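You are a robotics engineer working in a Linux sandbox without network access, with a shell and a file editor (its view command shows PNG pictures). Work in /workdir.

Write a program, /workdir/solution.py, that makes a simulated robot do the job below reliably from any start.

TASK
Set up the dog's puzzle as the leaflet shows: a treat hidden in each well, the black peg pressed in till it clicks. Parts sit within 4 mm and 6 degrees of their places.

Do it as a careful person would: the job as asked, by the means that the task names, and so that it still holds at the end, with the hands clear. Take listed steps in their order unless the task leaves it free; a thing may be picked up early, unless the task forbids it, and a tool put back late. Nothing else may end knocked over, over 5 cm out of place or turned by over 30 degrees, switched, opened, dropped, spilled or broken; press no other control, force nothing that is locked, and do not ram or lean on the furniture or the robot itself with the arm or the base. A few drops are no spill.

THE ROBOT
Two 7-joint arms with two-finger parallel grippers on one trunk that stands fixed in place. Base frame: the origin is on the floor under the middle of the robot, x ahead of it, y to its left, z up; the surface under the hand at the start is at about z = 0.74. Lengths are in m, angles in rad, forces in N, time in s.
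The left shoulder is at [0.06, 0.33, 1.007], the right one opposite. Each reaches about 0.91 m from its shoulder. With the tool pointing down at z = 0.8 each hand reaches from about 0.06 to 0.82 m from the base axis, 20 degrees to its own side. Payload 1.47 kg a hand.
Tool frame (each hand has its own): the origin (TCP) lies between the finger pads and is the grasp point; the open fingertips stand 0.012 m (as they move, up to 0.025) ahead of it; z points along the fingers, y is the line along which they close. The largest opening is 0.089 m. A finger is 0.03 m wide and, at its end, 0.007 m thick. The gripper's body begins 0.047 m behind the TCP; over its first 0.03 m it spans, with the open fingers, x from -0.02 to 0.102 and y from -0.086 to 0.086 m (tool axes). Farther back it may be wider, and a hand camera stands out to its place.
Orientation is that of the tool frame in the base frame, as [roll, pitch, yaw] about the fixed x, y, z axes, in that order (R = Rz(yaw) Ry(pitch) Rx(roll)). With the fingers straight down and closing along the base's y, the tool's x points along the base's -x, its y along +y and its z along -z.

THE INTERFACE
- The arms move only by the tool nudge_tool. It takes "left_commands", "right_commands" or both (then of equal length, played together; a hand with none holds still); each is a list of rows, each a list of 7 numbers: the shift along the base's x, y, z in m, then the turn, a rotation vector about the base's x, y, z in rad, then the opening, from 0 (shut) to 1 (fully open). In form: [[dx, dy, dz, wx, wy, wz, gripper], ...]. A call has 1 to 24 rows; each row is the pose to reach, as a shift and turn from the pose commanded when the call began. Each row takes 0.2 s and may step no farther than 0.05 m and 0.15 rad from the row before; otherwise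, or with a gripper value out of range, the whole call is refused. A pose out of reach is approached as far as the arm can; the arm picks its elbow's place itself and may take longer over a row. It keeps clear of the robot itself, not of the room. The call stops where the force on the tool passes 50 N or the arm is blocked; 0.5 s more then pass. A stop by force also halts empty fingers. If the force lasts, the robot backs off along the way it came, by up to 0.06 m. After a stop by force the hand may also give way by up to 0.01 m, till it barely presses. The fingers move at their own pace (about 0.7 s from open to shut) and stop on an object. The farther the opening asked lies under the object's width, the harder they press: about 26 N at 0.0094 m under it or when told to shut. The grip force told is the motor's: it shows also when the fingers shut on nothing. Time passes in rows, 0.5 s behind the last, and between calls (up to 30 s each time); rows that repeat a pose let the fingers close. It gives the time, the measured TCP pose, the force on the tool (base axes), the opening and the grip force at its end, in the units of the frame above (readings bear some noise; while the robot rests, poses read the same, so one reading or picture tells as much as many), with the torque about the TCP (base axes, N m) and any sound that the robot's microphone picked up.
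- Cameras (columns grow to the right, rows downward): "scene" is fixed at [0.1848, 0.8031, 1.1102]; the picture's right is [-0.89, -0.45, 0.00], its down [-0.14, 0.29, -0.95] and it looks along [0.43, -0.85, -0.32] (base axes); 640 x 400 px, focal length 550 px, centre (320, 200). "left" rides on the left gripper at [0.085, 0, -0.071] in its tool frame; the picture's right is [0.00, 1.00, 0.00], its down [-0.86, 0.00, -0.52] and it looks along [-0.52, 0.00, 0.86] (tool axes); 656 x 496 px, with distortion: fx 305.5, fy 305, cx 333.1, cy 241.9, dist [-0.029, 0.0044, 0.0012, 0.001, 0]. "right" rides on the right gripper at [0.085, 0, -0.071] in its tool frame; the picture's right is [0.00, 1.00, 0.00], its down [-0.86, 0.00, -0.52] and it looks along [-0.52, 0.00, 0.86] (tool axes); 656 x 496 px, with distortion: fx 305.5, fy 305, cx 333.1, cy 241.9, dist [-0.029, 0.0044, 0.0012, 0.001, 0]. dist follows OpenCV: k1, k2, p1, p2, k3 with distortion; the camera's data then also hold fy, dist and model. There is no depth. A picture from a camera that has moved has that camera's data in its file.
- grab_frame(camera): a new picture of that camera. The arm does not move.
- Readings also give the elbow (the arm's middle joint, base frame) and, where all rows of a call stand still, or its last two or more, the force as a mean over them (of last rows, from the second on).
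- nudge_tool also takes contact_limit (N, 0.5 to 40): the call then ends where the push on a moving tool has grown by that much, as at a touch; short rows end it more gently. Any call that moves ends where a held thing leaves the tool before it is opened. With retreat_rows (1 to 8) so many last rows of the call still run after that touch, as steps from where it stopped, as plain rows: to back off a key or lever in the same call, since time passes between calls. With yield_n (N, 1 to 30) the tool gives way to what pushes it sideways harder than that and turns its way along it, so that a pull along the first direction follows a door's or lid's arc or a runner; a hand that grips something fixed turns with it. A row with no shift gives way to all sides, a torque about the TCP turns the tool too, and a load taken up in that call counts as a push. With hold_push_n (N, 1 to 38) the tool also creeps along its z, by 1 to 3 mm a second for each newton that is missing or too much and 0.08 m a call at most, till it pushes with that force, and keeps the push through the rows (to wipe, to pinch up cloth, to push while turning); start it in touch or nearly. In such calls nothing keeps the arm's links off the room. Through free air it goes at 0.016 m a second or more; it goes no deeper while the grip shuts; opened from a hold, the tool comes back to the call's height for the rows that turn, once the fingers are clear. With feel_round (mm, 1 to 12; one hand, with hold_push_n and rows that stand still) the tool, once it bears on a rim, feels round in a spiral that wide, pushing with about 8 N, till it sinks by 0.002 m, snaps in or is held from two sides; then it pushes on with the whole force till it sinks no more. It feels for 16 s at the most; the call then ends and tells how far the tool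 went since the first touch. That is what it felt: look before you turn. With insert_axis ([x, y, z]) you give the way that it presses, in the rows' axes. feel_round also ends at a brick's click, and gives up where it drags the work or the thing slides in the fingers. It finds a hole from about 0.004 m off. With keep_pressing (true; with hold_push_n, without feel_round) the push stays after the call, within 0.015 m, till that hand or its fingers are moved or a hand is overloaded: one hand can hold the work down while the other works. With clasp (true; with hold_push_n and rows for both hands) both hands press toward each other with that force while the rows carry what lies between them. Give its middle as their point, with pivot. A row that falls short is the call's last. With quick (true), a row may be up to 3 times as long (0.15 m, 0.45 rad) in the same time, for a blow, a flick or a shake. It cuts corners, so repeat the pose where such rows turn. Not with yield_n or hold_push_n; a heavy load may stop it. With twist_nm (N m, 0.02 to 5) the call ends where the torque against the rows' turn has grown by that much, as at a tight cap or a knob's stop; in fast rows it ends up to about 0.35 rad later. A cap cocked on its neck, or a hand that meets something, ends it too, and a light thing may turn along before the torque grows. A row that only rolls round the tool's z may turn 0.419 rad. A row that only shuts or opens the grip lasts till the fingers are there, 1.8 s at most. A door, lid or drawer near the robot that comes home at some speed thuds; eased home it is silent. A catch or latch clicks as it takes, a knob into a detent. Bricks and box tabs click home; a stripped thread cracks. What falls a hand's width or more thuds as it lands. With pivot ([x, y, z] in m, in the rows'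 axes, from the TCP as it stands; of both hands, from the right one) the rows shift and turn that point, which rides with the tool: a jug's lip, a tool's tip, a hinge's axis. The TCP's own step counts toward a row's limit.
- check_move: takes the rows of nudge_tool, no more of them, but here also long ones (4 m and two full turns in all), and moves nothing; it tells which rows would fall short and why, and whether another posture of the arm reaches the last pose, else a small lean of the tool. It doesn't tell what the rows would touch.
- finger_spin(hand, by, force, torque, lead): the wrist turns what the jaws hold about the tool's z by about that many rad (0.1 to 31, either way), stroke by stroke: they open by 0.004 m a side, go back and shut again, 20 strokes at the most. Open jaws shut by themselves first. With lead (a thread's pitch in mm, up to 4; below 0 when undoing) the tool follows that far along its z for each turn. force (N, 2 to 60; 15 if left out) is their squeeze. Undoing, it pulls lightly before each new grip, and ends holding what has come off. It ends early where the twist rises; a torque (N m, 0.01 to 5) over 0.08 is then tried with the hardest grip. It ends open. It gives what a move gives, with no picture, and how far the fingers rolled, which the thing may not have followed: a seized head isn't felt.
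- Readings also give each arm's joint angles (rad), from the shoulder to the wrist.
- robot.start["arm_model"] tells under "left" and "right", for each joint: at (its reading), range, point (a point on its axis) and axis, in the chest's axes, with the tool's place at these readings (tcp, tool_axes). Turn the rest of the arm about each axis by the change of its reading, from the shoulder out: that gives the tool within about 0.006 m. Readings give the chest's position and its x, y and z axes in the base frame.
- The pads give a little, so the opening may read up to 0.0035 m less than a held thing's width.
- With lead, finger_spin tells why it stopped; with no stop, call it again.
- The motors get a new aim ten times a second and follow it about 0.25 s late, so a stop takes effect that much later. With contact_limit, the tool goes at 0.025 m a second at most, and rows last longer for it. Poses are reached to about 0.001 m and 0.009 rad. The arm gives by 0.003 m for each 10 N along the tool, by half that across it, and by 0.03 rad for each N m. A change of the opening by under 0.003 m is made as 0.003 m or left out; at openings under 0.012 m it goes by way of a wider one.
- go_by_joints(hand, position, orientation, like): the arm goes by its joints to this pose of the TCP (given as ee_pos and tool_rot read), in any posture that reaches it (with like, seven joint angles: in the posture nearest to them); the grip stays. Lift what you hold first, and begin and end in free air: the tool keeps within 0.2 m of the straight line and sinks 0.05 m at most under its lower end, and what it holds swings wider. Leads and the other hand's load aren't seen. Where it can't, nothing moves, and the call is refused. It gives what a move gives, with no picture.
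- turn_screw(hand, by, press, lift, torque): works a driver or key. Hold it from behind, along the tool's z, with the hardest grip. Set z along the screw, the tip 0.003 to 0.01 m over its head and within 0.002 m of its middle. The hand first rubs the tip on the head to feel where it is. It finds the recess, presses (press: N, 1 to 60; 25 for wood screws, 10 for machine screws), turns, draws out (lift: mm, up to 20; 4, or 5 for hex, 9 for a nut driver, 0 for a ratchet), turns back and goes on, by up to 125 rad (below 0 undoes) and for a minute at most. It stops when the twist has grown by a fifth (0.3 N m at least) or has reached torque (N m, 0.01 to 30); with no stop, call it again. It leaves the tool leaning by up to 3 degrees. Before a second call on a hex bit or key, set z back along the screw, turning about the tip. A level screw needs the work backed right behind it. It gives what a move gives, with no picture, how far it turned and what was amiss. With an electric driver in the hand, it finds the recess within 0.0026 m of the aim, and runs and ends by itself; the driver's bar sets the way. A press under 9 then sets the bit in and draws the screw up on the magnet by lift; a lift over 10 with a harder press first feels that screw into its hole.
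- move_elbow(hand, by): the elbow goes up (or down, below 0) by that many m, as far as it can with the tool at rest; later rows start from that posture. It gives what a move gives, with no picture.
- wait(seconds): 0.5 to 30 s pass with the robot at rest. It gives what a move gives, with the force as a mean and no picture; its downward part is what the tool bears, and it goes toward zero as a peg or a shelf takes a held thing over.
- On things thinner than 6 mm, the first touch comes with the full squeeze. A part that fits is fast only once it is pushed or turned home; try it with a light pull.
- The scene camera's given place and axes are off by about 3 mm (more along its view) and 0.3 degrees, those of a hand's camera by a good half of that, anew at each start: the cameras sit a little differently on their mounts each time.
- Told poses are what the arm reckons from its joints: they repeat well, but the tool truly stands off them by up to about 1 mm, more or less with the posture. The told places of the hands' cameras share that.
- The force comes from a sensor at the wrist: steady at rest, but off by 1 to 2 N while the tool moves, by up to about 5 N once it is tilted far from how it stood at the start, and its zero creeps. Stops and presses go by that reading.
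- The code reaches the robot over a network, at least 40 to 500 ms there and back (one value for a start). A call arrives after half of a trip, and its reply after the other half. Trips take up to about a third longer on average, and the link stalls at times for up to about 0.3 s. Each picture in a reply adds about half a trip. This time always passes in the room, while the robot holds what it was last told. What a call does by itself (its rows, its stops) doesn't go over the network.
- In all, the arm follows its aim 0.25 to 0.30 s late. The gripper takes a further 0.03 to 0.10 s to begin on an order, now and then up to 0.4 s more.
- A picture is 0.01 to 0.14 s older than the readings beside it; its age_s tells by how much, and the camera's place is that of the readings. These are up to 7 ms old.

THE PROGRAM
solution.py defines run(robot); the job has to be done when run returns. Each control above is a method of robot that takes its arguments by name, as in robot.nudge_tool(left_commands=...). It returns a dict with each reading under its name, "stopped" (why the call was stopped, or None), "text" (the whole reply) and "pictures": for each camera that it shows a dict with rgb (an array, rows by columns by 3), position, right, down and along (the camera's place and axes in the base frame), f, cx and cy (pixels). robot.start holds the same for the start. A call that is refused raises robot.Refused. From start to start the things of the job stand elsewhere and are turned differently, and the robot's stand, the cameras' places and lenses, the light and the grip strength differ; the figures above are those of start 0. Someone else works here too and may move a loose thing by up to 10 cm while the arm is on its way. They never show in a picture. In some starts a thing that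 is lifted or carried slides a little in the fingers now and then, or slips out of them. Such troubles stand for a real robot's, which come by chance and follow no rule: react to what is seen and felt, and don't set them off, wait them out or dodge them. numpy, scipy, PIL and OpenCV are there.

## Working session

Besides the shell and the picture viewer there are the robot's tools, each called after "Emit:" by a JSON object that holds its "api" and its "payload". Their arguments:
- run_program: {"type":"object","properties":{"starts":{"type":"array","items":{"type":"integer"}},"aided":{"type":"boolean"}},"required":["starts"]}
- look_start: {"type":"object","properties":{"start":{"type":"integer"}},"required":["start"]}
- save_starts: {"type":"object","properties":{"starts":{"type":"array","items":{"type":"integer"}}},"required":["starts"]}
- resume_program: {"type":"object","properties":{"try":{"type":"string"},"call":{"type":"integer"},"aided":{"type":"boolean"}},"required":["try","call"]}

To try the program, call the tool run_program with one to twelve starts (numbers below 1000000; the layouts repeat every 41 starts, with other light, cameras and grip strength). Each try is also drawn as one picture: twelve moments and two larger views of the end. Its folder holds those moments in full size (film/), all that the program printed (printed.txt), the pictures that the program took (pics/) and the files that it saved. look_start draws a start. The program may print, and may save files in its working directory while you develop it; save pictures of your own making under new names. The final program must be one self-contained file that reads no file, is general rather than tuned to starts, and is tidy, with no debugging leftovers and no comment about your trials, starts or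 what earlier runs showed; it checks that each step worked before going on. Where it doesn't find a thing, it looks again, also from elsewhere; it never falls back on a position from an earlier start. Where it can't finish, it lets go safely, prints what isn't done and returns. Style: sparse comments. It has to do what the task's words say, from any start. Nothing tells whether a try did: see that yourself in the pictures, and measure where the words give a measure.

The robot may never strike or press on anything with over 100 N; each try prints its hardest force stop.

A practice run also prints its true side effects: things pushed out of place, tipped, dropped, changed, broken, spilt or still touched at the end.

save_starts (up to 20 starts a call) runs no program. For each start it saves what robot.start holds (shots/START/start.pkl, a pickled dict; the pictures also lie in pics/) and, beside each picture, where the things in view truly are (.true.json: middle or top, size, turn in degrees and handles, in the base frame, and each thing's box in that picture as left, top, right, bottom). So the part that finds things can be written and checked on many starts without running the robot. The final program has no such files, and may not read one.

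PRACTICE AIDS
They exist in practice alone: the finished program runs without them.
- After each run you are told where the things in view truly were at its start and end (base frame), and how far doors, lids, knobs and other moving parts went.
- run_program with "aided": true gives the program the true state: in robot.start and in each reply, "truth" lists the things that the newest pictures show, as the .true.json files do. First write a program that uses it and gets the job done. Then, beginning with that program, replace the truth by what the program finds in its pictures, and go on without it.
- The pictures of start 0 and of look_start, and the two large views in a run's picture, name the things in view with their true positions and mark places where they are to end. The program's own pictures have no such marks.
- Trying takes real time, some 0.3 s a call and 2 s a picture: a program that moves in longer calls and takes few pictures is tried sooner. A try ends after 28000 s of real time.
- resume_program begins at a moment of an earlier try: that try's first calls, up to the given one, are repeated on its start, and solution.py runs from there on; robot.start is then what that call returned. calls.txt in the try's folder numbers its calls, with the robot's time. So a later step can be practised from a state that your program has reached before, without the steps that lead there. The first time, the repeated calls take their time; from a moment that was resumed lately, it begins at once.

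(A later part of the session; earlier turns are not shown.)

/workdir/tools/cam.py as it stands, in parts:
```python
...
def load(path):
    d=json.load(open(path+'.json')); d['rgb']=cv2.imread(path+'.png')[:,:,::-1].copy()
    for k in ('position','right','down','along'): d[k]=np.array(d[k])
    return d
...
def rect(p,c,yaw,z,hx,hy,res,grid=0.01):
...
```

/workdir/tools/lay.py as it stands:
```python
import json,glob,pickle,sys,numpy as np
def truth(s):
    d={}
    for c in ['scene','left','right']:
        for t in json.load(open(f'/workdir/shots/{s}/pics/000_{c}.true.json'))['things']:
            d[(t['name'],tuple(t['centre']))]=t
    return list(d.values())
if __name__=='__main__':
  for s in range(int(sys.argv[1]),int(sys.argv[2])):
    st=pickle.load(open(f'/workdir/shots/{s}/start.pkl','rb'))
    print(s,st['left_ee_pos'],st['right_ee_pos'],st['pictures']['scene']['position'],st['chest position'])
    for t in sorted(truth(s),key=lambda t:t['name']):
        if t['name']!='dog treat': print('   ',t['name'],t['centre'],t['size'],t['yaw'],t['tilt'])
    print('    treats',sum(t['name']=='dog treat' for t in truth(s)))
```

View /workdir/view/a.png

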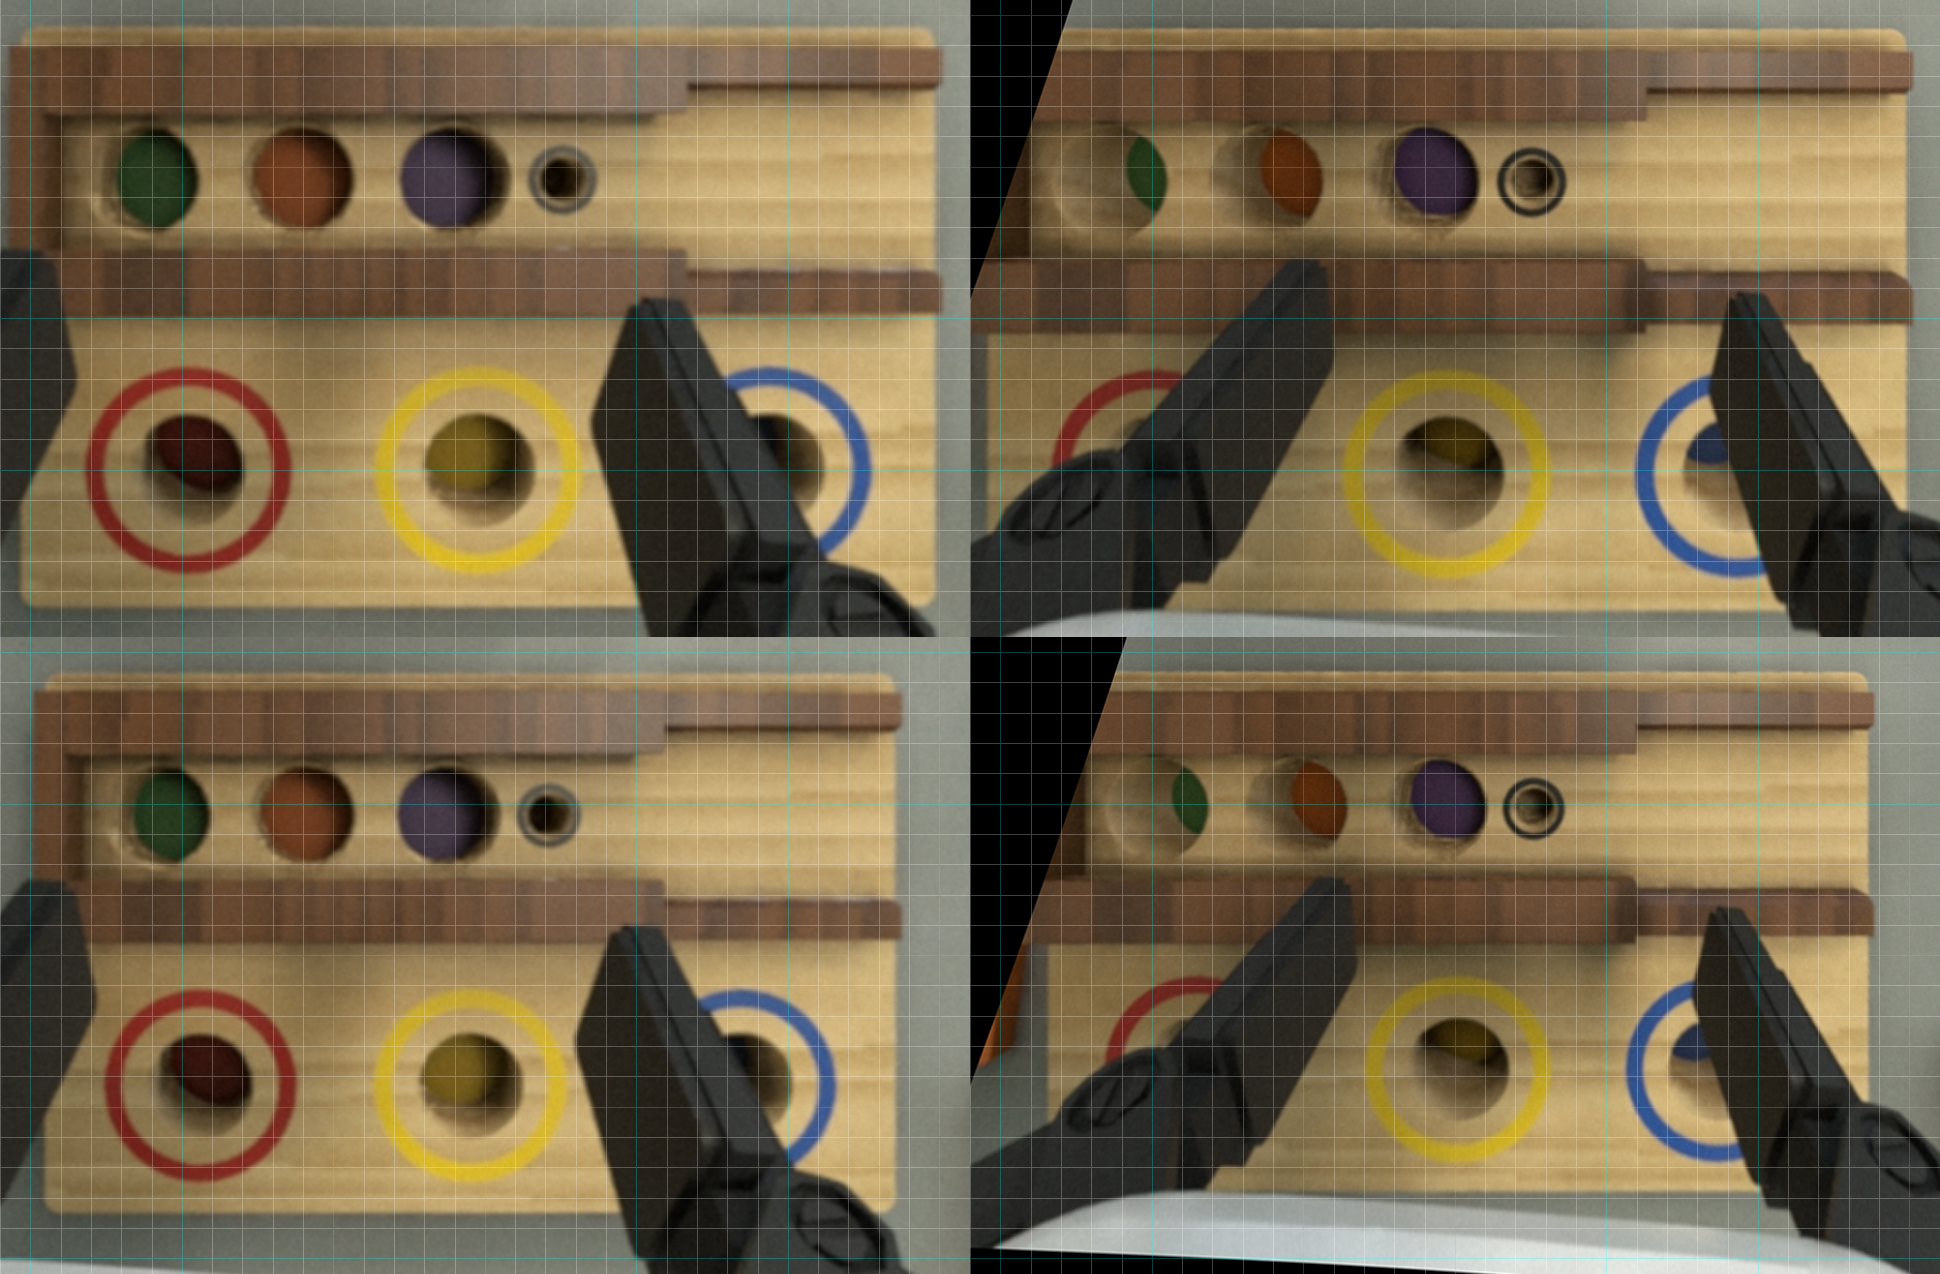

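```bash
cd /workdir; python3 - <<'E'
import sys; sys.path.insert(0,'tools')
from cam import *
from lay import truth
ims=[]
for s,c in [(4,'scene'),(6,'scene'),(1,'left'),(1,'right'),(4,'right'),(6,'left')]:
    p=load(f'shots/{s}/pics/000_{c}')
    ims.append(rect(p,[0.6,0.0],-np.pi/2,0.74,0.9,0.6,0.002,0.1))
cv2.imwrite('view/a.png',np.vstack([np.hstack(ims[i:i+2]) for i in (0,2,4)])[::1,::1])
SL=np.array([.06,.33]);SR=np.array([.06,-.33])
for s in range(20):
    T=truth(s); g=lambda n:[t for t in T if n in t['name']]
    b=g('board')[0]; c=np.array(b['centre'][:2]); a=np.radians(b['yaw']); Rm=np.array([[np.cos(a),-np.sin(a)],[np.sin(a),np.cos(a)]])
    W=[c+Rm@np.array(w) for w in [(-.113,.045),(-.062,.045),(-.011,.045),(-.096,-.05),(0,-.05),(.096,-.05)]]
    d=lambda t,S:round(float(np.linalg.norm(np.array(t['centre'][:2])-S)),2)
    print(s,c,b['yaw'],'wellsL %.2f'%max(np.linalg.norm(w-SL) for w in W),'bayR %.2f'%np.linalg.norm(c+Rm@[.1,.045]-SR),'lids',[d(t,SL) for t in T if t['name'] in('red lid','blue lid','yellow lid')],'sl',[d(t,SR) for t in g('slider')],'peg',[d(t,SR) for t in g('locking')],'tr',max(d(t,SL) for t in g('dog')), 'ymax',max(t['centre'][1] for t in T if t['name'] in('red lid','blue lid','yellow lid')),min(t['centre'][1] for t in g('slider')+g('locking')), b['foot_top_z'])
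E
```

```text
0 [ 0.549 -0.071] 94.0 wellsL 0.74 bayR 0.56 lids [0.47, 0.82, 0.39] sl [0.55, 0.7, 0.37] peg [0.52] tr 0.62 ymax 0.372 -0.482 [0.74, 0.786]
1 [ 0.462 -0.026] -14.0 wellsL 0.65 bayR 0.60 lids [0.69, 0.73, 0.42] sl [0.41, 0.78, 0.51] peg [0.5] tr 0.62 ymax 0.489 -0.463 [0.74, 0.786]
2 [ 0.553 -0.085] -91.0 wellsL 0.67 bayR 0.56 lids [0.56, 0.37, 0.41] sl [0.77, 0.38, 0.67] peg [0.51] tr 0.72 ymax 0.359 -0.405 [0.74, 0.786]
3 [ 0.549 -0.064] -111.0 wellsL 0.67 bayR 0.52 lids [0.48, 0.67, 0.76] sl [0.73, 0.52, 0.46] peg [0.71] tr 0.7 ymax 0.367 -0.552 [0.74, 0.786]
4 [ 0.583 -0.105] -89.0 wellsL 0.71 bayR 0.58 lids [0.51, 0.87, 0.54] sl [0.71, 0.38, 0.38] peg [0.74] tr 0.68 ymax 0.398 -0.356 [0.74, 0.786]
5 [ 0.45  -0.145] -84.0 wellsL 0.67 bayR 0.45 lids [0.64, 0.55, 0.42] sl [0.38, 0.55, 0.8] peg [0.72] tr 0.68 ymax 0.381 -0.427 [0.74, 0.786]
6 [ 0.622 -0.052] 106.0 wellsL 0.79 bayR 0.61 lids [0.5, 0.45, 0.76] sl [0.53, 0.66, 0.55] peg [0.74] tr 0.67 ymax 0.375 -0.442 [0.74, 0.786]
7 [ 0.575 -0.036] -89.0 wellsL 0.66 bayR 0.59 lids [0.55, 0.81, 0.47] sl [0.73, 0.56, 0.42] peg [0.39] tr 0.7 ymax 0.321 -0.463 [0.74, 0.786]
8 [ 0.583 -0.029] 90.0 wellsL 0.73 bayR 0.62 lids [0.51, 0.74, 0.63] sl [0.66, 0.55, 0.36] peg [0.77] tr 0.69 ymax 0.462 -0.488 [0.74, 0.786]
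9 [ 0.554 -0.05 ] -100.0 wellsL 0.66 bayR 0.55 lids [0.56, 0.73, 0.45] sl [0.35, 0.71, 0.54] peg [0.7] tr 0.71 ymax 0.34 -0.44 [0.74, 0.786]
10 [ 0.529 -0.14 ] 97.0 wellsL 0.77 bayR 0.50 lids [0.41, 0.57, 0.76] sl [0.75, 0.68, 0.58] peg [0.69] tr 0.68 ymax 0.455 -0.442 [0.74, 0.786]
11 [ 0.496 -0.056] -135.0 wellsL 0.64 bayR 0.43 lids [0.7, 0.72, 0.72] sl [0.5, 0.4, 0.77] peg [0.7] tr 0.58 ymax 0.381 -0.492 [0.74, 0.786]
12 [ 0.458 -0.113] -89.0 wellsL 0.64 bayR 0.46 lids [0.71, 0.72, 0.56] sl [0.69, 0.59, 0.61] peg [0.45] tr 0.71 ymax 0.363 -0.48 [0.74, 0.786]
13 [ 0.603 -0.109] -88.0 wellsL 0.73 bayR 0.60 lids [0.49, 0.51, 0.43] sl [0.72, 0.76, 0.48] peg [0.54] tr 0.69 ymax 0.359 -0.401 [0.74, 0.786]
14 [ 0.57 -0.17] -95.0 wellsL 0.74 bayR 0.55 lids [0.83, 0.59, 0.37] sl [0.67, 0.77, 0.44] peg [0.75] tr 0.71 ymax 0.25 -0.479 [0.74, 0.786]
15 [0.592 0.018] 5.0 wellsL 0.72 bayR 0.75 lids [0.75, 0.5, 0.44] sl [0.55, 0.66, 0.56] peg [0.44] tr 0.63 ymax 0.416 -0.477 [0.74, 0.786]
16 [ 0.517 -0.078] -152.0 wellsL 0.70 bayR 0.42 lids [0.77, 0.51, 0.76] sl [0.75, 0.51, 0.3] peg [0.56] tr 0.7 ymax 0.216 -0.503 [0.74, 0.786]
17 [ 0.479 -0.097] -103.0 wellsL 0.63 bayR 0.46 lids [0.67, 0.49, 0.37] sl [0.76, 0.82, 0.66] peg [0.63] tr 0.66 ymax 0.357 -0.472 [0.74, 0.786]
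18 [ 0.573 -0.019] 21.0 wellsL 0.72 bayR 0.71 lids [0.48, 0.83, 0.69] sl [0.75, 0.56, 0.56] peg [0.65] tr 0.67 ymax 0.383 -0.485 [0.74, 0.786]
19 [0.582 0.003] -21.0 wellsL 0.72 bayR 0.72 lids [0.48, 0.49, 0.85] sl [0.62, 0.42, 0.46] peg [0.56] tr 0.67 ymax 0.323 -0.392 [0.74, 0.786]
```

View /workdir/view/a.png

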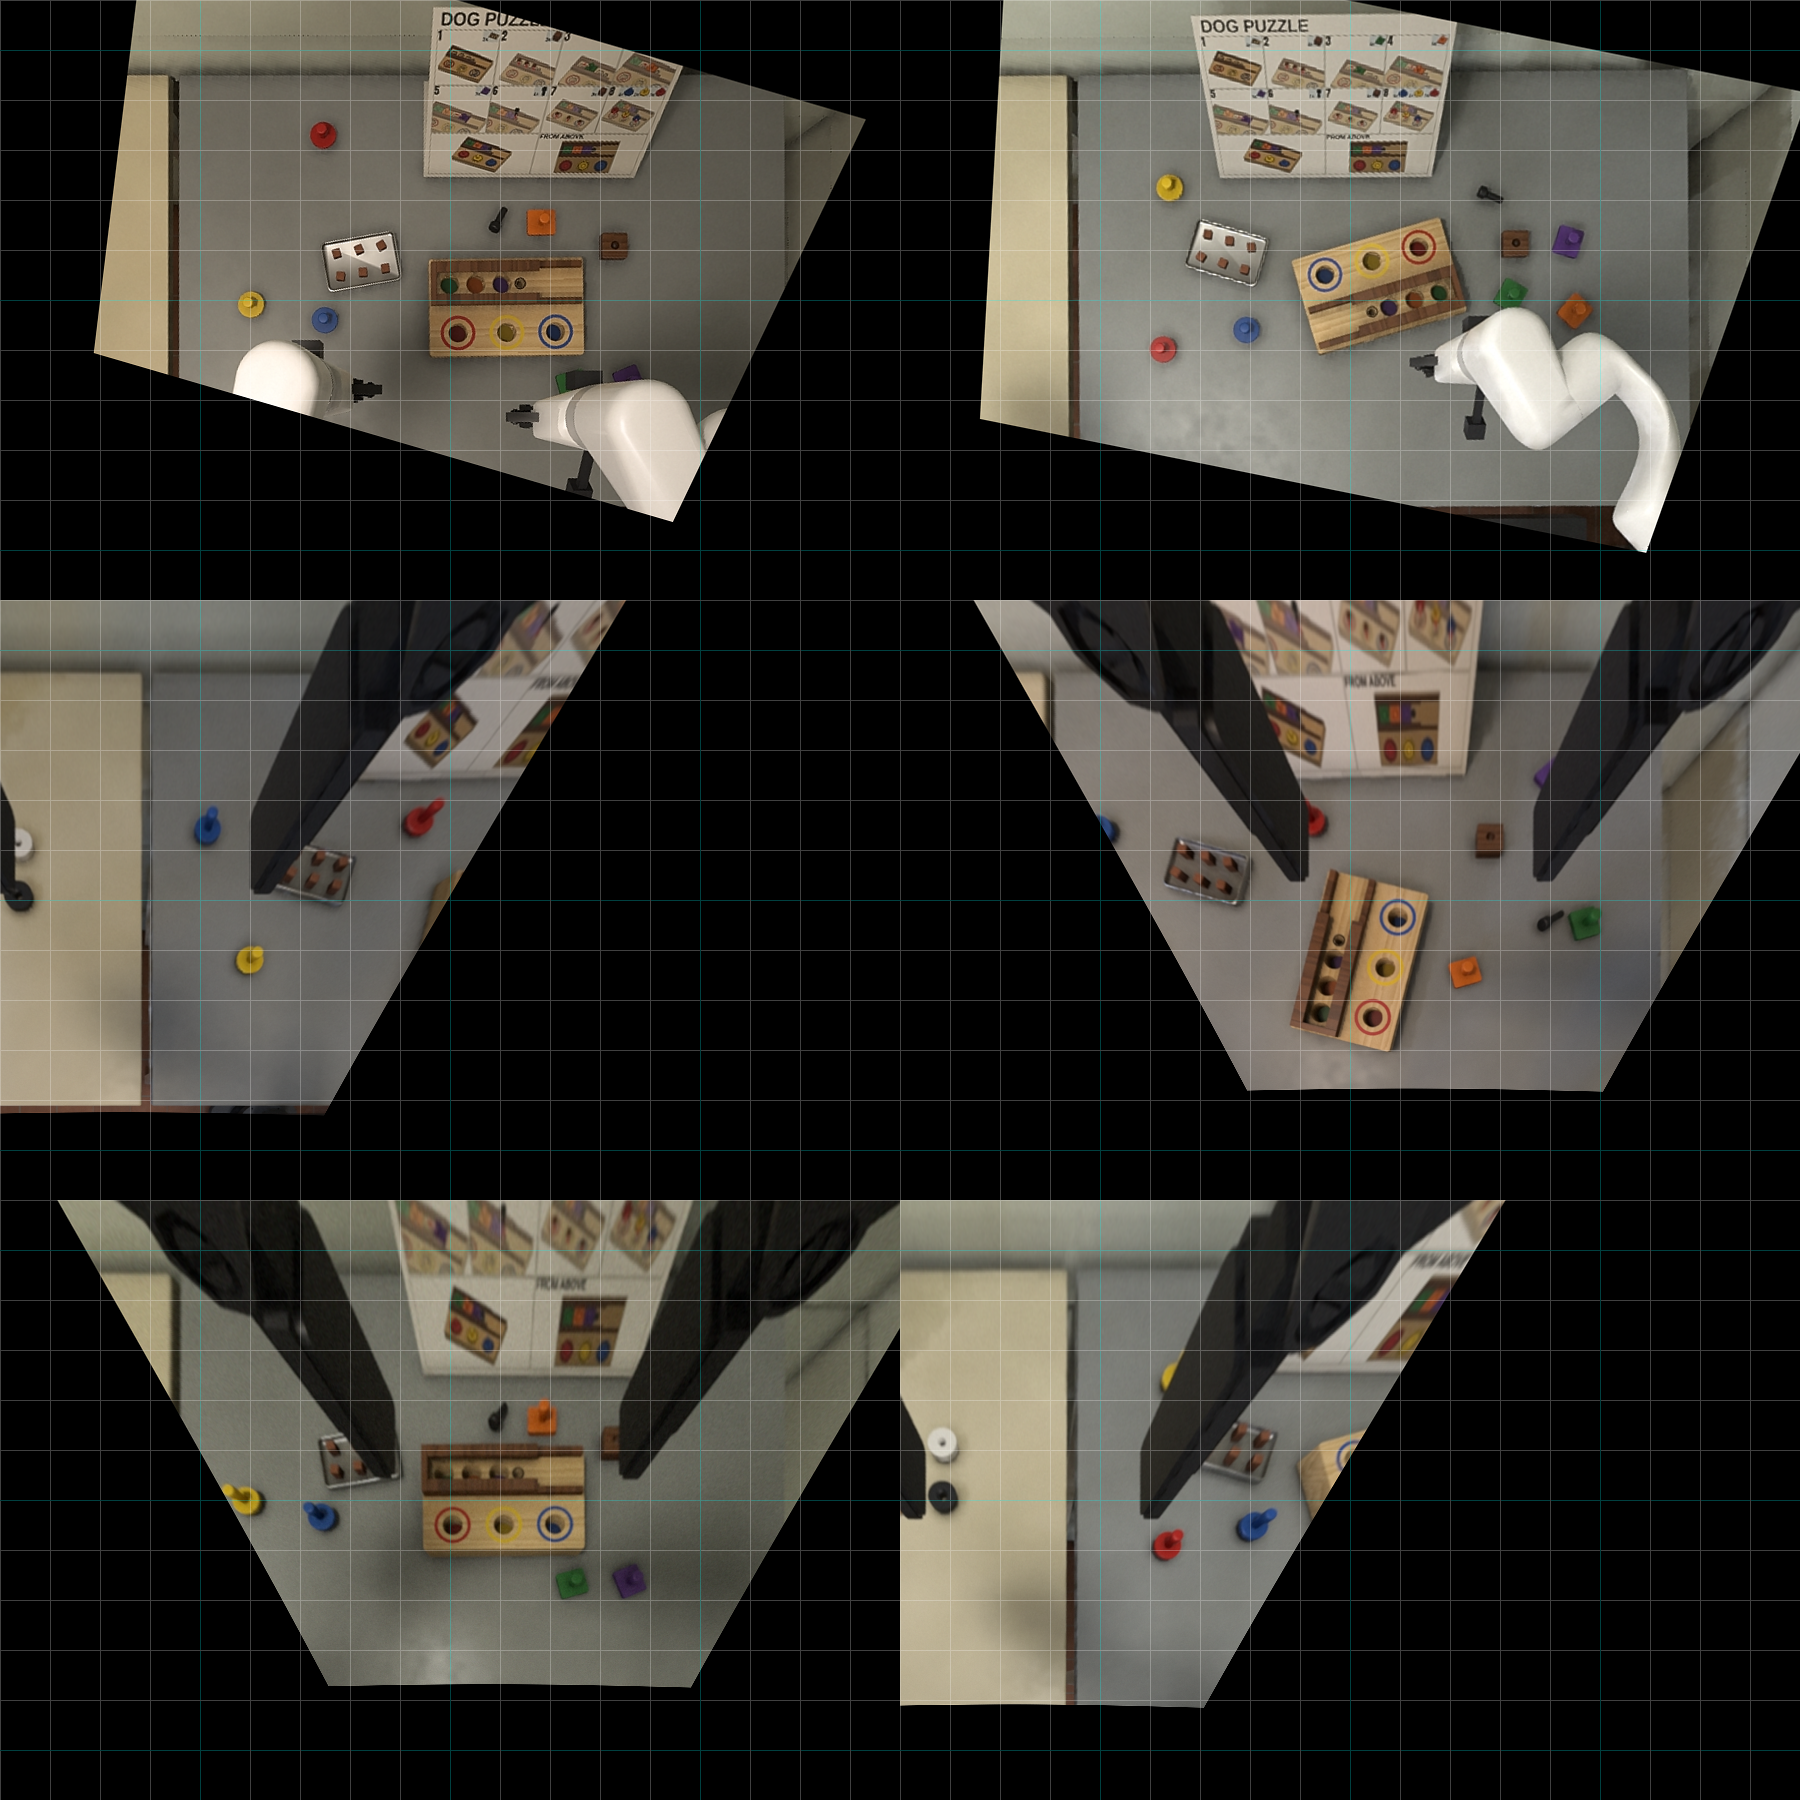

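```bash
cd /workdir; cat > tools/base.py <<'E'
import numpy as np, cv2, pickle
from scipy.spatial.transform import Rotation as Rot

def tool_rot(psi, tilt=0.0):
    return Rot.from_euler('z', psi) * Rot.from_matrix(np.diag([1., -1, -1])) * Rot.from_euler('y', tilt)

class Arm:
    def __init__(s, robot, name):
        s.r, s.n = robot, name
        s.g = 1.0
        s.read(robot.start)
        s.psi = np.pi * np.sign(s.q[6]) * (1 if name == 'left' else -1); s.tilt = 0.
    def read(s, o):
        s.p = np.array(o[s.n + '_ee_pos'], float)
        s.R = Rot.from_euler('xyz', o[s.n + '_tool_rot'])
        s.q = np.array(o[s.n + '_joint angles']); s.o = o
    def go(s, p=None, psi=None, tilt=None, g=None, step=0.04, hold=1, **kw):
        p = s.p if p is None else np.array(p, float)
        psi = s.psi if psi is None else psi
        tilt = s.tilt if tilt is None else tilt
        if g is not None: s.g = g
        n = max(1, int(np.ceil(max(np.linalg.norm(p - s.p) / step, np.hypot(psi - s.psi, tilt - s.tilt) / 0.13))))
        path = [(s.p + (p - s.p) * k / n, tool_rot(s.psi + (psi - s.psi) * k / n, s.tilt + (tilt - s.tilt) * k / n)) for k in range(1, n + 1)]
        path += [path[-1]] * hold
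        for i in range(0, len(path), 22):
            rows = [list(a - s.p) + list((b * s.R.inv()).as_rotvec()) + [s.g] for a, b in path[i:i + 22]]
            out = s.r.nudge_tool(**{s.n + '_commands': rows}, **kw)
            s.read(out)
            if out['stopped']: break
        s.psi, s.tilt = psi, tilt
        print(s.n, np.round(p, 4), round(psi, 2), round(tilt, 2), 'err', np.round((s.p - p) * 1000, 1), np.round((s.R * tool_rot(psi, tilt).inv()).as_rotvec(), 3), 'F', out[s.n + '_force'], 'op', out[s.n + '_opening'], out[s.n + '_grip_force'], out['stopped'], 'q', s.q, 'el', out[s.n + '_elbow'], 't', out['time'])
        return out
    def look(s, cam, psi, tilt, **kw):
        return s.go(np.array(cam) - tool_rot(psi, tilt).apply([0.085, 0, -0.071]), psi, tilt, **kw)
    def pic(s):
        return s.r.grab_frame(camera=s.n)
E
cat tools/base.py > solution.py; cat >> solution.py <<'E'

def run(robot):
    L, R = Arm(robot, 'left'), Arm(robot, 'right')
    pi = np.pi
    L.go([0.3, 0.2, 0.95], -pi)
    L.look([0.35, 0.288, 0.782], -pi, -0.6); L.pic()
    L.go(L.p + [0, 0, 0.1])
    L.go([0.35, 0.35, 0.88], 0, 0)
    for g in (1, .8, .6, .45, .3, .2, .1, 0):
        L.go([0.38, 0.12, 0.88], 0, 0.54, g=g, hold=4); L.pic()
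        if g in (1, .45, 0): robot.grab_frame(camera='scene')
    L.look([0.447, 0.288, 0.90], 0, 0.54, g=1); L.pic()
    L.look([0.63, 0.23, 0.90], 0, 0.54, g=1); L.pic()
    L.look([0.62, 0.25, 1.15], 0, 0.54, g=0); L.pic()
    L.go([0.86, 0.225, 0.83], -0.13, 0.7, g=1); L.pic(); robot.grab_frame(camera='scene')
    L.go([0.65, 0.0, 0.84], -0.5, 0.3); L.pic()
    L.go([0.45, -0.15, 0.84], 0.7, 0.); L.pic()
    L.go([0.55, -0.1, 0.84], -2.8, 0.); L.pic()
    L.go([0.35, 0.45, 1.0], 0, 0.3)
    R.go([0.35, -0.4, 0.9], pi, 0)
    R.look([0.325, -0.401, 0.785], pi, -0.55); R.pic()
    R.go(R.p + [0, 0, 0.1])
    R.go([0.56, -0.482, 0.88], pi, -0.55)
    R.look([0.465, -0.47, 0.785], pi, -0.55); R.pic()
    R.go(R.p + [0, 0, 0.1])
    R.go([0.42, -0.401, 0.88], 0, 0.54)
    R.look([0.42, -0.401, 0.89], 0, 0.54); R.pic()
    R.go([0.42, -0.401, 0.80], 1.41, 0); R.pic()
    R.go([0.56, -0.482, 0.85], 0, 0.54)
    R.look([0.56, -0.482, 0.88], 0, 0.54); R.pic()
    R.look([0.707, -0.323, 0.89], 0, 0.54); R.pic()
    R.look([0.55, -0.07, 1.0], 0.4, 0.54); R.pic()
    R.look([0.62, -0.3, 1.15], 0, 0.54, g=0); R.pic()
    print(robot.check_move(right_commands=[[0.3, 0, -0.2, 0, 0, 0, 1], [0.5, 0, -0.2, 0, 0, 0, 1]]))
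E
```

```text
(no output)
```

Emit:
{"api": "run_program", "payload": {"starts": [0], "aided": true}}

```text
start 0: the program crashed; ended at 45 s after 37 calls; force stops 0; side effects: none; picture: runs/004_start0/film.png
truly, at the start (base frame, m): puzzle board middle [0.549, -0.071, 0.763], turned 94.0 degrees; dog treat middle [0.597, 0.268, 0.752], turned -93.0 degrees; dog treat middle [0.606, 0.224, 0.752], turned -86.0 degrees; dog treat middle [0.615, 0.18, 0.752], turned -79.0 degrees; dog treat middle [0.642, 0.278, 0.752], turned -72.0 degrees; dog treat middle [0.651, 0.234, 0.752], turned -65.0 degrees; dog treat middle [0.66, 0.189, 0.752], turned -58.0 degrees; blue lid middle [0.527, 0.372, 0.759], turned 87.0 degrees; red lid middle [0.87, 0.225, 0.759], turned 50.0 degrees; yellow lid middle [0.447, 0.288, 0.759], turned -166.0 degrees; orange slider middle [0.604, -0.293, 0.757], turned -94.0 degrees; purple slider middle [0.747, -0.179, 0.757], turned 176.0 degrees; green slider middle [0.42, -0.401, 0.757], turned 81.0 degrees; locking peg middle [0.56, -0.482, 0.75], turned -106.0 degrees; treat dish middle [0.628, 0.229, 0.746], turned -78.0 degrees; peg block middle [0.707, -0.323, 0.749], turned -90.0 degrees
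truly, at the end (base frame, m): puzzle board middle [0.549, -0.071, 0.763], turned 94.0 degrees; dog treat middle [0.597, 0.268, 0.752], turned -93.0 degrees; dog treat middle [0.606, 0.224, 0.752], turned -86.0 degrees; dog treat middle [0.615, 0.18, 0.752], turned -79.0 degrees; dog treat middle [0.642, 0.278, 0.752], turned -72.0 degrees; dog treat middle [0.651, 0.234, 0.752], turned -65.0 degrees; dog treat middle [0.66, 0.189, 0.752], turned -58.0 degrees; blue lid middle [0.527, 0.372, 0.759], turned 87.0 degrees; red lid middle [0.87, 0.225, 0.759], turned 50.0 degrees; yellow lid middle [0.498, 0.243, 0.759], turned -171.0 degrees; orange slider middle [0.604, -0.293, 0.757], turned -94.0 degrees; purple slider middle [0.747, -0.179, 0.757], turned 176.0 degrees; green slider middle [0.42, -0.401, 0.757], turned 81.0 degrees; locking peg middle [0.56, -0.482, 0.75], turned -106.0 degrees; treat dish middle [0.628, 0.229, 0.746], turned -78.0 degrees; leaflet middle [0.931, -0.047, 0.873], turned -88.0 degrees
.38 0.12 0.88] 0 0.54 err [ 0.5 -0.3 -0.2] [0.006 0.006 0.005] F [0.1, 0.4, 0.4] op 0.0268 0.0 None q [ 0.452 -0.351  0.188  2.801 -0.803  0.354  1.36 ] el [0.0091, 0.3439, 1.3] t 25.2
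left [0.38 0.12 0.88] 0 0.54 err [-0.4  0.7  0.2] [ 0.001 -0.006 -0.004] F [0.0, 0.5, 0.2] op 0.0179 0.1 None q [ 0.44  -0.361  0.194  2.812 -0.827  0.337  1.374] el [0.0059, 0.3439, 1.299] t 27.3
left [0.38 0.12 0.88] 0 0.54 err [ 0.1 -0.2  0. ] [-0.003  0.001 -0.005] F [0.1, 0.5, 0.4] op 0.0081 0.1 None q [ 0.449 -0.356  0.183  2.808 -0.81   0.337  1.358] el [0.007, 0.3451, 1.3001] t 29.3
left [0.38 0.12 0.88] 0 0.54 err [ 0.2 -0.3  0.1] [-0.003  0.001  0.003] F [0.0, 0.5, 0.3] op 0.0 20.6 None q [ 0.447 -0.356  0.188  2.806 -0.808  0.344  1.367] el [0.007, 0.344, 1.3] t 31.4
left [0.4106 0.288  0.7954] 0 0.54 err [-0.1  0.5 -0.1] [0.003 0.002 0.004] F [0.6, 0.1, 0.7] op 0.0888 0.1 None q [ 0.119 -0.026 -0.105  2.655 -2.601  0.028  2.615] el [0.105, 0.33, 1.3009] t 34.1
left [0.5936 0.23   0.7954] 0 0.54 err [-0.3  0.1 -0. ] [-0.001 -0.001 -0.004] F [0.0, 0.4, 0.7] op 0.0888 0.0 None q [ 0.757  0.576 -0.784  2.044 -1.869 -0.319  2.143] el [0.2241, 0.226, 1.2321] t 36.5
left [0.5836 0.25   1.0454] 0 0.54 err [-0.1 -0.6  0.1] [ 0.005 -0.001  0.001] F [0.2, 0.3, 0.4] op 0.0 21.6 None q [ 1.148  0.604 -1.497  1.58  -2.325 -1.019  2.709] el [0.177, 0.1968, 1.2459] t 39.2
left [0.86  0.225 0.83 ] -0.13 0.7 err [-77.    7.   57.8] [0.004 0.046 0.04 ] F [0.2, 0.1, 0.7] op 0.0888 0.0 None q [ 0.332  1.306 -1.253  0.499 -1.806 -1.023  2.871] el [0.3479, 0.284, 1.068] t 41.9
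left [0.65 0.   0.84] -0.5 0.3 err [45.7 82.9 17.4] [-0.066 -0.137  0.127] F [-0.2, 0.2, 0.3] op 0.0888 0.1 None q [ 0.571  1.365 -1.401  0.513 -1.676 -1.239  2.815] el [0.3309, 0.2179, 1.058] t 44.8
Traceback (most recent call last):
  File "solution.py", line 53, in run
    L.go([0.45, -0.15, 0.84], 0.7, 0.); L.pic()
    ~~~~^^^^^^^^^^^^^^^^^^^^^^^^^^^^^^
  File "solution.py", line 27, in go
    out = s.r.nudge_tool(**{s.n + '_commands': rows}, **kw)
Refused: row 1 steps farther than a row can; nothing moved
```

```bash
cd /workdir; head -9 runs/004_start0/printed.txt; ls runs/004_start0/pics/*.png | xargs -n1 basename | tr '\n' ' '
```

```text
left [0.3  0.2  0.95] -3.14 0.0 err [-0.3 -0.2  0.2] [ 0.001 -0.002  0.   ] F [0.1, 0.0, 0.3] op 0.0888 0.2 None q [ 0.677 -0.705 -0.157  2.686 -0.112  1.157 -2.539] el [-0.052, 0.4311, 1.2641] t 1.9
left [0.4602 0.288  0.7714] -3.14 -0.6 err [ 0.3 -0.2  0.1] [ 0.003  0.001 -0.004] F [0.1, 0.2, 0.5] op 0.0888 0.1 None q [ 1.752 -0.56  -1.848  2.651 -2.265  0.476 -1.253] el [0.1401, 0.486, 1.247] t 5.0
left [0.4605 0.2878 0.8715] -3.14 -0.6 err [-0.1 -0.2 -0.1] [-0.001  0.002  0.005] F [0.2, 0.5, 0.5] op 0.0888 0.1 None q [ 0.948 -0.408 -1.028  2.744 -1.587  0.264 -1.784] el [0.043, 0.4311, 1.2869] t 6.8
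left [0.35 0.35 0.88] 0 0 err [0.4 0.5 0.7] [-0.002 -0.004 -0.   ] F [0.1, 0.3, 0.2] op 0.0888 0.1 None q [ 0.541 -0.614 -0.625  2.763 -0.428  0.941  0.269] el [-0.039, 0.4249, 1.271] t 13.5
left [0.38 0.12 0.88] 0 0.54 err [ 0.1 -0.4 -0.5] [-0.001  0.002  0.004] F [0.1, 0.3, 0.3] op 0.0888 0.0 None q [ 0.449 -0.354  0.188  2.806 -0.812  0.344  1.37 ] el [0.008, 0.3441, 1.2999] t 16.3
left [0.38 0.12 0.88] 0 0.54 err [ 0.1 -0.4 -0.4] [-0.001  0.002 -0.005] F [0.1, 0.4, 0.2] op 0.0709 0.1 None q [ 0.449 -0.356  0.185  2.808 -0.812  0.337  1.361] el [0.0069, 0.3448, 1.3] t 18.6
left [0.38 0.12 0.88] 0 0.54 err [-0.1  0.9  0.7] [ 0.001 -0.006  0.005] F [0.2, 0.5, 0.3] op 0.0528 0.1 None q [ 0.442 -0.361  0.195  2.81  -0.822  0.344  1.379] el [0.0062, 0.3449, 1.2991] t 20.7
left [0.38 0.12 0.88] 0 0.54 err [-0.3 -0.4 -0.2] [-0.003  0.001 -0.005] F [0.0, 0.3, 0.3] op 0.04 0.0 None q [ 0.449 -0.358  0.185  2.81  -0.812  0.337  1.36 ] el [0.007, 0.345, 1.2999] t 22.8
left [0.38 0.12 0.88] 0 0.54 err [ 0.5 -0.3 -0.2] [0.006 0.006 0.005] F [0.1, 0.4, 0.4] op 0.0268 0.0 None q [ 0.452 -0.351  0.188  2.801 -0.803  0.354  1.36 ] el [0.0091, 0.3439, 1.3] t 25.2
000_left.png 000_right.png 000_scene.png 003_left.png 010_left.png 011_scene.png 013_left.png 015_left.png 018_left.png 019_scene.png 021_left.png 023_left.png 026_left.png 028_left.png 029_scene.png 031_left.png 033_left.png 036_left.png 038_left.png 039_scene.png 041_left.png 
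```

View /workdir/runs/004_start0/film.png

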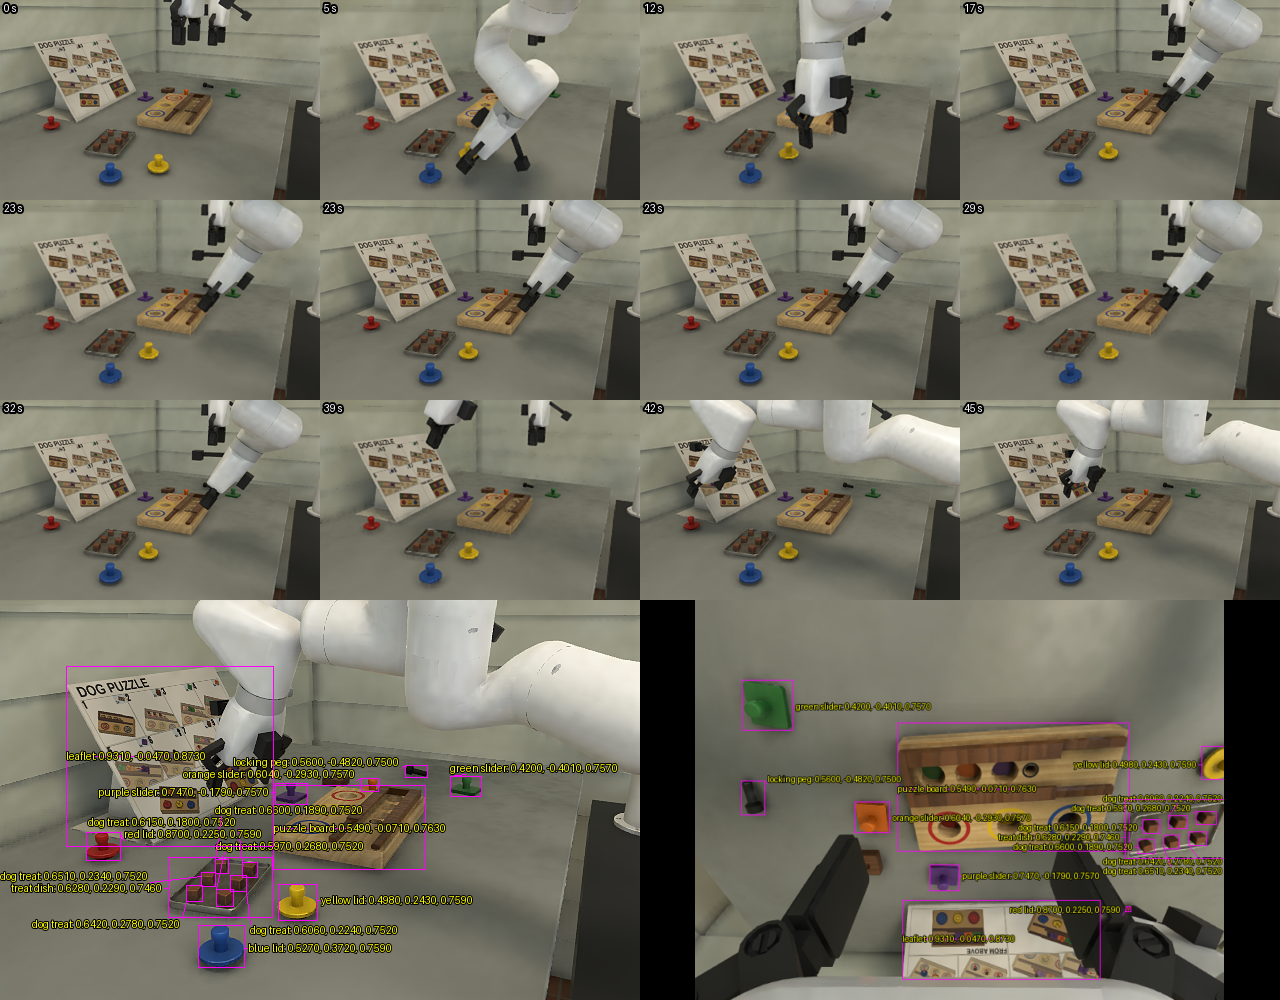

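```bash
cd /workdir; cat > tools/kin.py <<'E'
import numpy as np, pickle
from scipy.spatial.transform import Rotation as Rot
def rodr(w):
    import cv2
    return cv2.Rodrigues(np.asarray(w,float))[0]
def logm(R):
    import cv2
    return cv2.Rodrigues(R)[0].ravel()
def tool_rot(psi,tilt=0.):
    return rodr([0,0,psi])@np.diag([1.,-1,-1])@rodr([0,tilt,0])
class Kin:
    def __init__(s,start,n):
        m=start['arm_model'][n]; s.at=np.array(m['at']); s.pt=np.array(m['point'])+start['chest position']; s.ax=np.array(m['axis']); s.ax/=np.linalg.norm(s.ax,axis=1)[:,None]
        s.tcp=np.array(m['tcp'])+start['chest position']; s.R=np.array(m['tool_axes']).T; s.rng=np.array(m['range'])
    def fk(s,q):
        R=np.eye(3);t=np.zeros(3);P=[];A=[]
        for i in range(7):
            P.append(R@s.pt[i]+t);A.append(R@s.ax[i])
            D=rodr(s.ax[i]*(q[i]-s.at[i])); t=t+R@(s.pt[i]-D@s.pt[i]); R=R@D
        p=R@s.tcp+t;A=np.array(A);P=np.array(P)
        return p,R@s.R,np.vstack([np.cross(A,p-P).T,A.T]),P
    def ik(s,q,p,R,n=6,k=0.,q3=0):
        q=q.copy()
        for _ in range(n):
            a,B,J,_p=s.fk(q); e=np.r_[p-a,logm(R@B.T)]
            Ji=J.T@np.linalg.inv(J@J.T+1e-5*np.eye(6)); z=np.zeros(7); z[2]=k*(q3-q[2])
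            q+=Ji@e+z-Ji@(J@z)
        return q
E
python3 - <<'E'
import sys,re; sys.path.insert(0,'tools')
from kin import *
st=pickle.load(open('shots/0/start.pkl','rb')); K=Kin(st,'left')
q=np.array(st['left_joint angles']); p=np.array(st['left_ee_pos']); psi,ti=-np.pi,0
np.set_printoptions(precision=2,suppress=True,linewidth=200)
f=lambda s:np.array(s.split(),float)
for l in open('runs/004_start0/printed.txt'):
    m=re.match(r'left \[(.*?)\] (\S+) (\S+) err.* q \[(.*?)\]',l)
    if not m: continue
    p2,psi2,ti2,q2=f(m[1]),float(m[2]),float(m[3]),f(m[4])
    if np.linalg.norm(p2-p)<1e-4: q=q2; continue
    qq=q
    for u in np.linspace(0,1,30): qq=K.ik(qq,p+(p2-p)*u,tool_rot(psi+(psi2-psi)*u,ti+(ti2-ti)*u),3)
    print(p2,psi2,ti2,'real',q2,'pred',qq,'fkerr',1000*(K.fk(q2)[0]-p2))
    q,p,psi,ti=q2,p2,psi2,ti2
print(K.fk(np.zeros(7))[3], K.fk(np.zeros(7))[:2])
E
python3 - <<'E'
import cv2,numpy as np
P='/workdir/runs/004_start0/pics/'
L=lambda n:cv2.resize(cv2.imread(P+n+'.png'),(656,496))
cv2.imwrite('/workdir/view/a.png',np.vstack([np.hstack([L(n) for n in r]) for r in [['003_left','018_left','028_left'],['031_left','033_left','036_left']]]))
S=lambda n:cv2.resize(cv2.imread(P+n+'.png')[40:260,280:640],None,fx=1.8,fy=1.8,interpolation=cv2.INTER_CUBIC)
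cv2.imwrite('/workdir/view/b.png',np.hstack([S(n) for n in ['011_scene','019_scene','029_scene']]))
E
```

```text
[0.3  0.2  0.95] -3.14 0.0 real [ 0.68 -0.7  -0.16  2.69 -0.11  1.16 -2.54] pred [ 0.68 -0.7  -0.16  2.68 -0.11  1.16 -2.54] fkerr [-0.62 -0.31 -0.34]
[0.46 0.29 0.77] -3.14 -0.6 real [ 1.75 -0.56 -1.85  2.65 -2.27  0.48 -1.25] pred [-0.55  0.19  0.57  2.54 -2.63  0.18 -0.55] fkerr [ 0.14 -0.6   0.37]
[0.46 0.29 0.87] -3.14 -0.6 real [ 0.95 -0.41 -1.03  2.74 -1.59  0.26 -1.78] pred [ 1.   -0.44 -1.07  2.74 -1.61  0.3  -1.78] fkerr [-0.61 -0.   -0.34]
[0.35 0.35 0.88] 0.0 0.0 real [ 0.54 -0.61 -0.62  2.76 -0.43  0.94  0.27] pred [ 0.55 -0.61 -0.63  2.76 -0.43  0.94  0.28] fkerr [0.4  0.45 0.49]
[0.38 0.12 0.88] 0.0 0.54 real [ 0.45 -0.35  0.19  2.81 -0.81  0.34  1.37] pred [ 0.47 -0.35  0.17  2.81 -0.83  0.35  1.38] fkerr [-0.14 -0.47 -0.41]
[0.41 0.29 0.8 ] 0.0 0.54 real [ 0.12 -0.03 -0.1   2.65 -2.6   0.03  2.62] pred [ 0.11 -0.03 -0.09  2.65 -2.63  0.03  2.65] fkerr [-0.51  0.88 -0.44]
[0.59 0.23 0.8 ] 0.0 0.54 real [ 0.76  0.58 -0.78  2.04 -1.87 -0.32  2.14] pred [ 0.77  0.58 -0.8   2.04 -1.86 -0.33  2.14] fkerr [-0.36  0.8   0.04]
[0.58 0.25 1.05] 0.0 0.54 real [ 1.15  0.6  -1.5   1.58 -2.33 -1.02  2.71] pred [ 1.14  0.59 -1.48  1.58 -2.34 -1.01  2.72] fkerr [-0.38 -0.9   0.2 ]
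[0.86 0.23 0.83] -0.13 0.7 real [ 0.33  1.31 -1.25  0.5  -1.81 -1.02  2.87] pred [-3.59  9.44 13.14  6.58 -5.93 -6.83 -6.83] fkerr [-77.54   6.53  56.99]
[0.65 0.   0.84] -0.5 0.3 real [ 0.57  1.36 -1.4   0.51 -1.68 -1.24  2.81] pred [  9.06 -26.71   4.85 -29.89  35.94 -23.67 -55.89] fkerr [45.2  82.18 16.96]
[[ 0.06  0.33  1.01]
 [ 0.06  0.33  1.01]
 [ 0.06  0.33  1.3 ]
 [ 0.11  0.33  1.3 ]
 [ 0.03  0.33  1.64]
 [ 0.03  0.33  1.64]
 [-0.04  0.33  1.74]] (array([-0.04,  0.33,  1.89]), array([[-1., -0.,  0.],
       [ 0., -1., -0.],
       [ 0., -0.,  1.]]))
```

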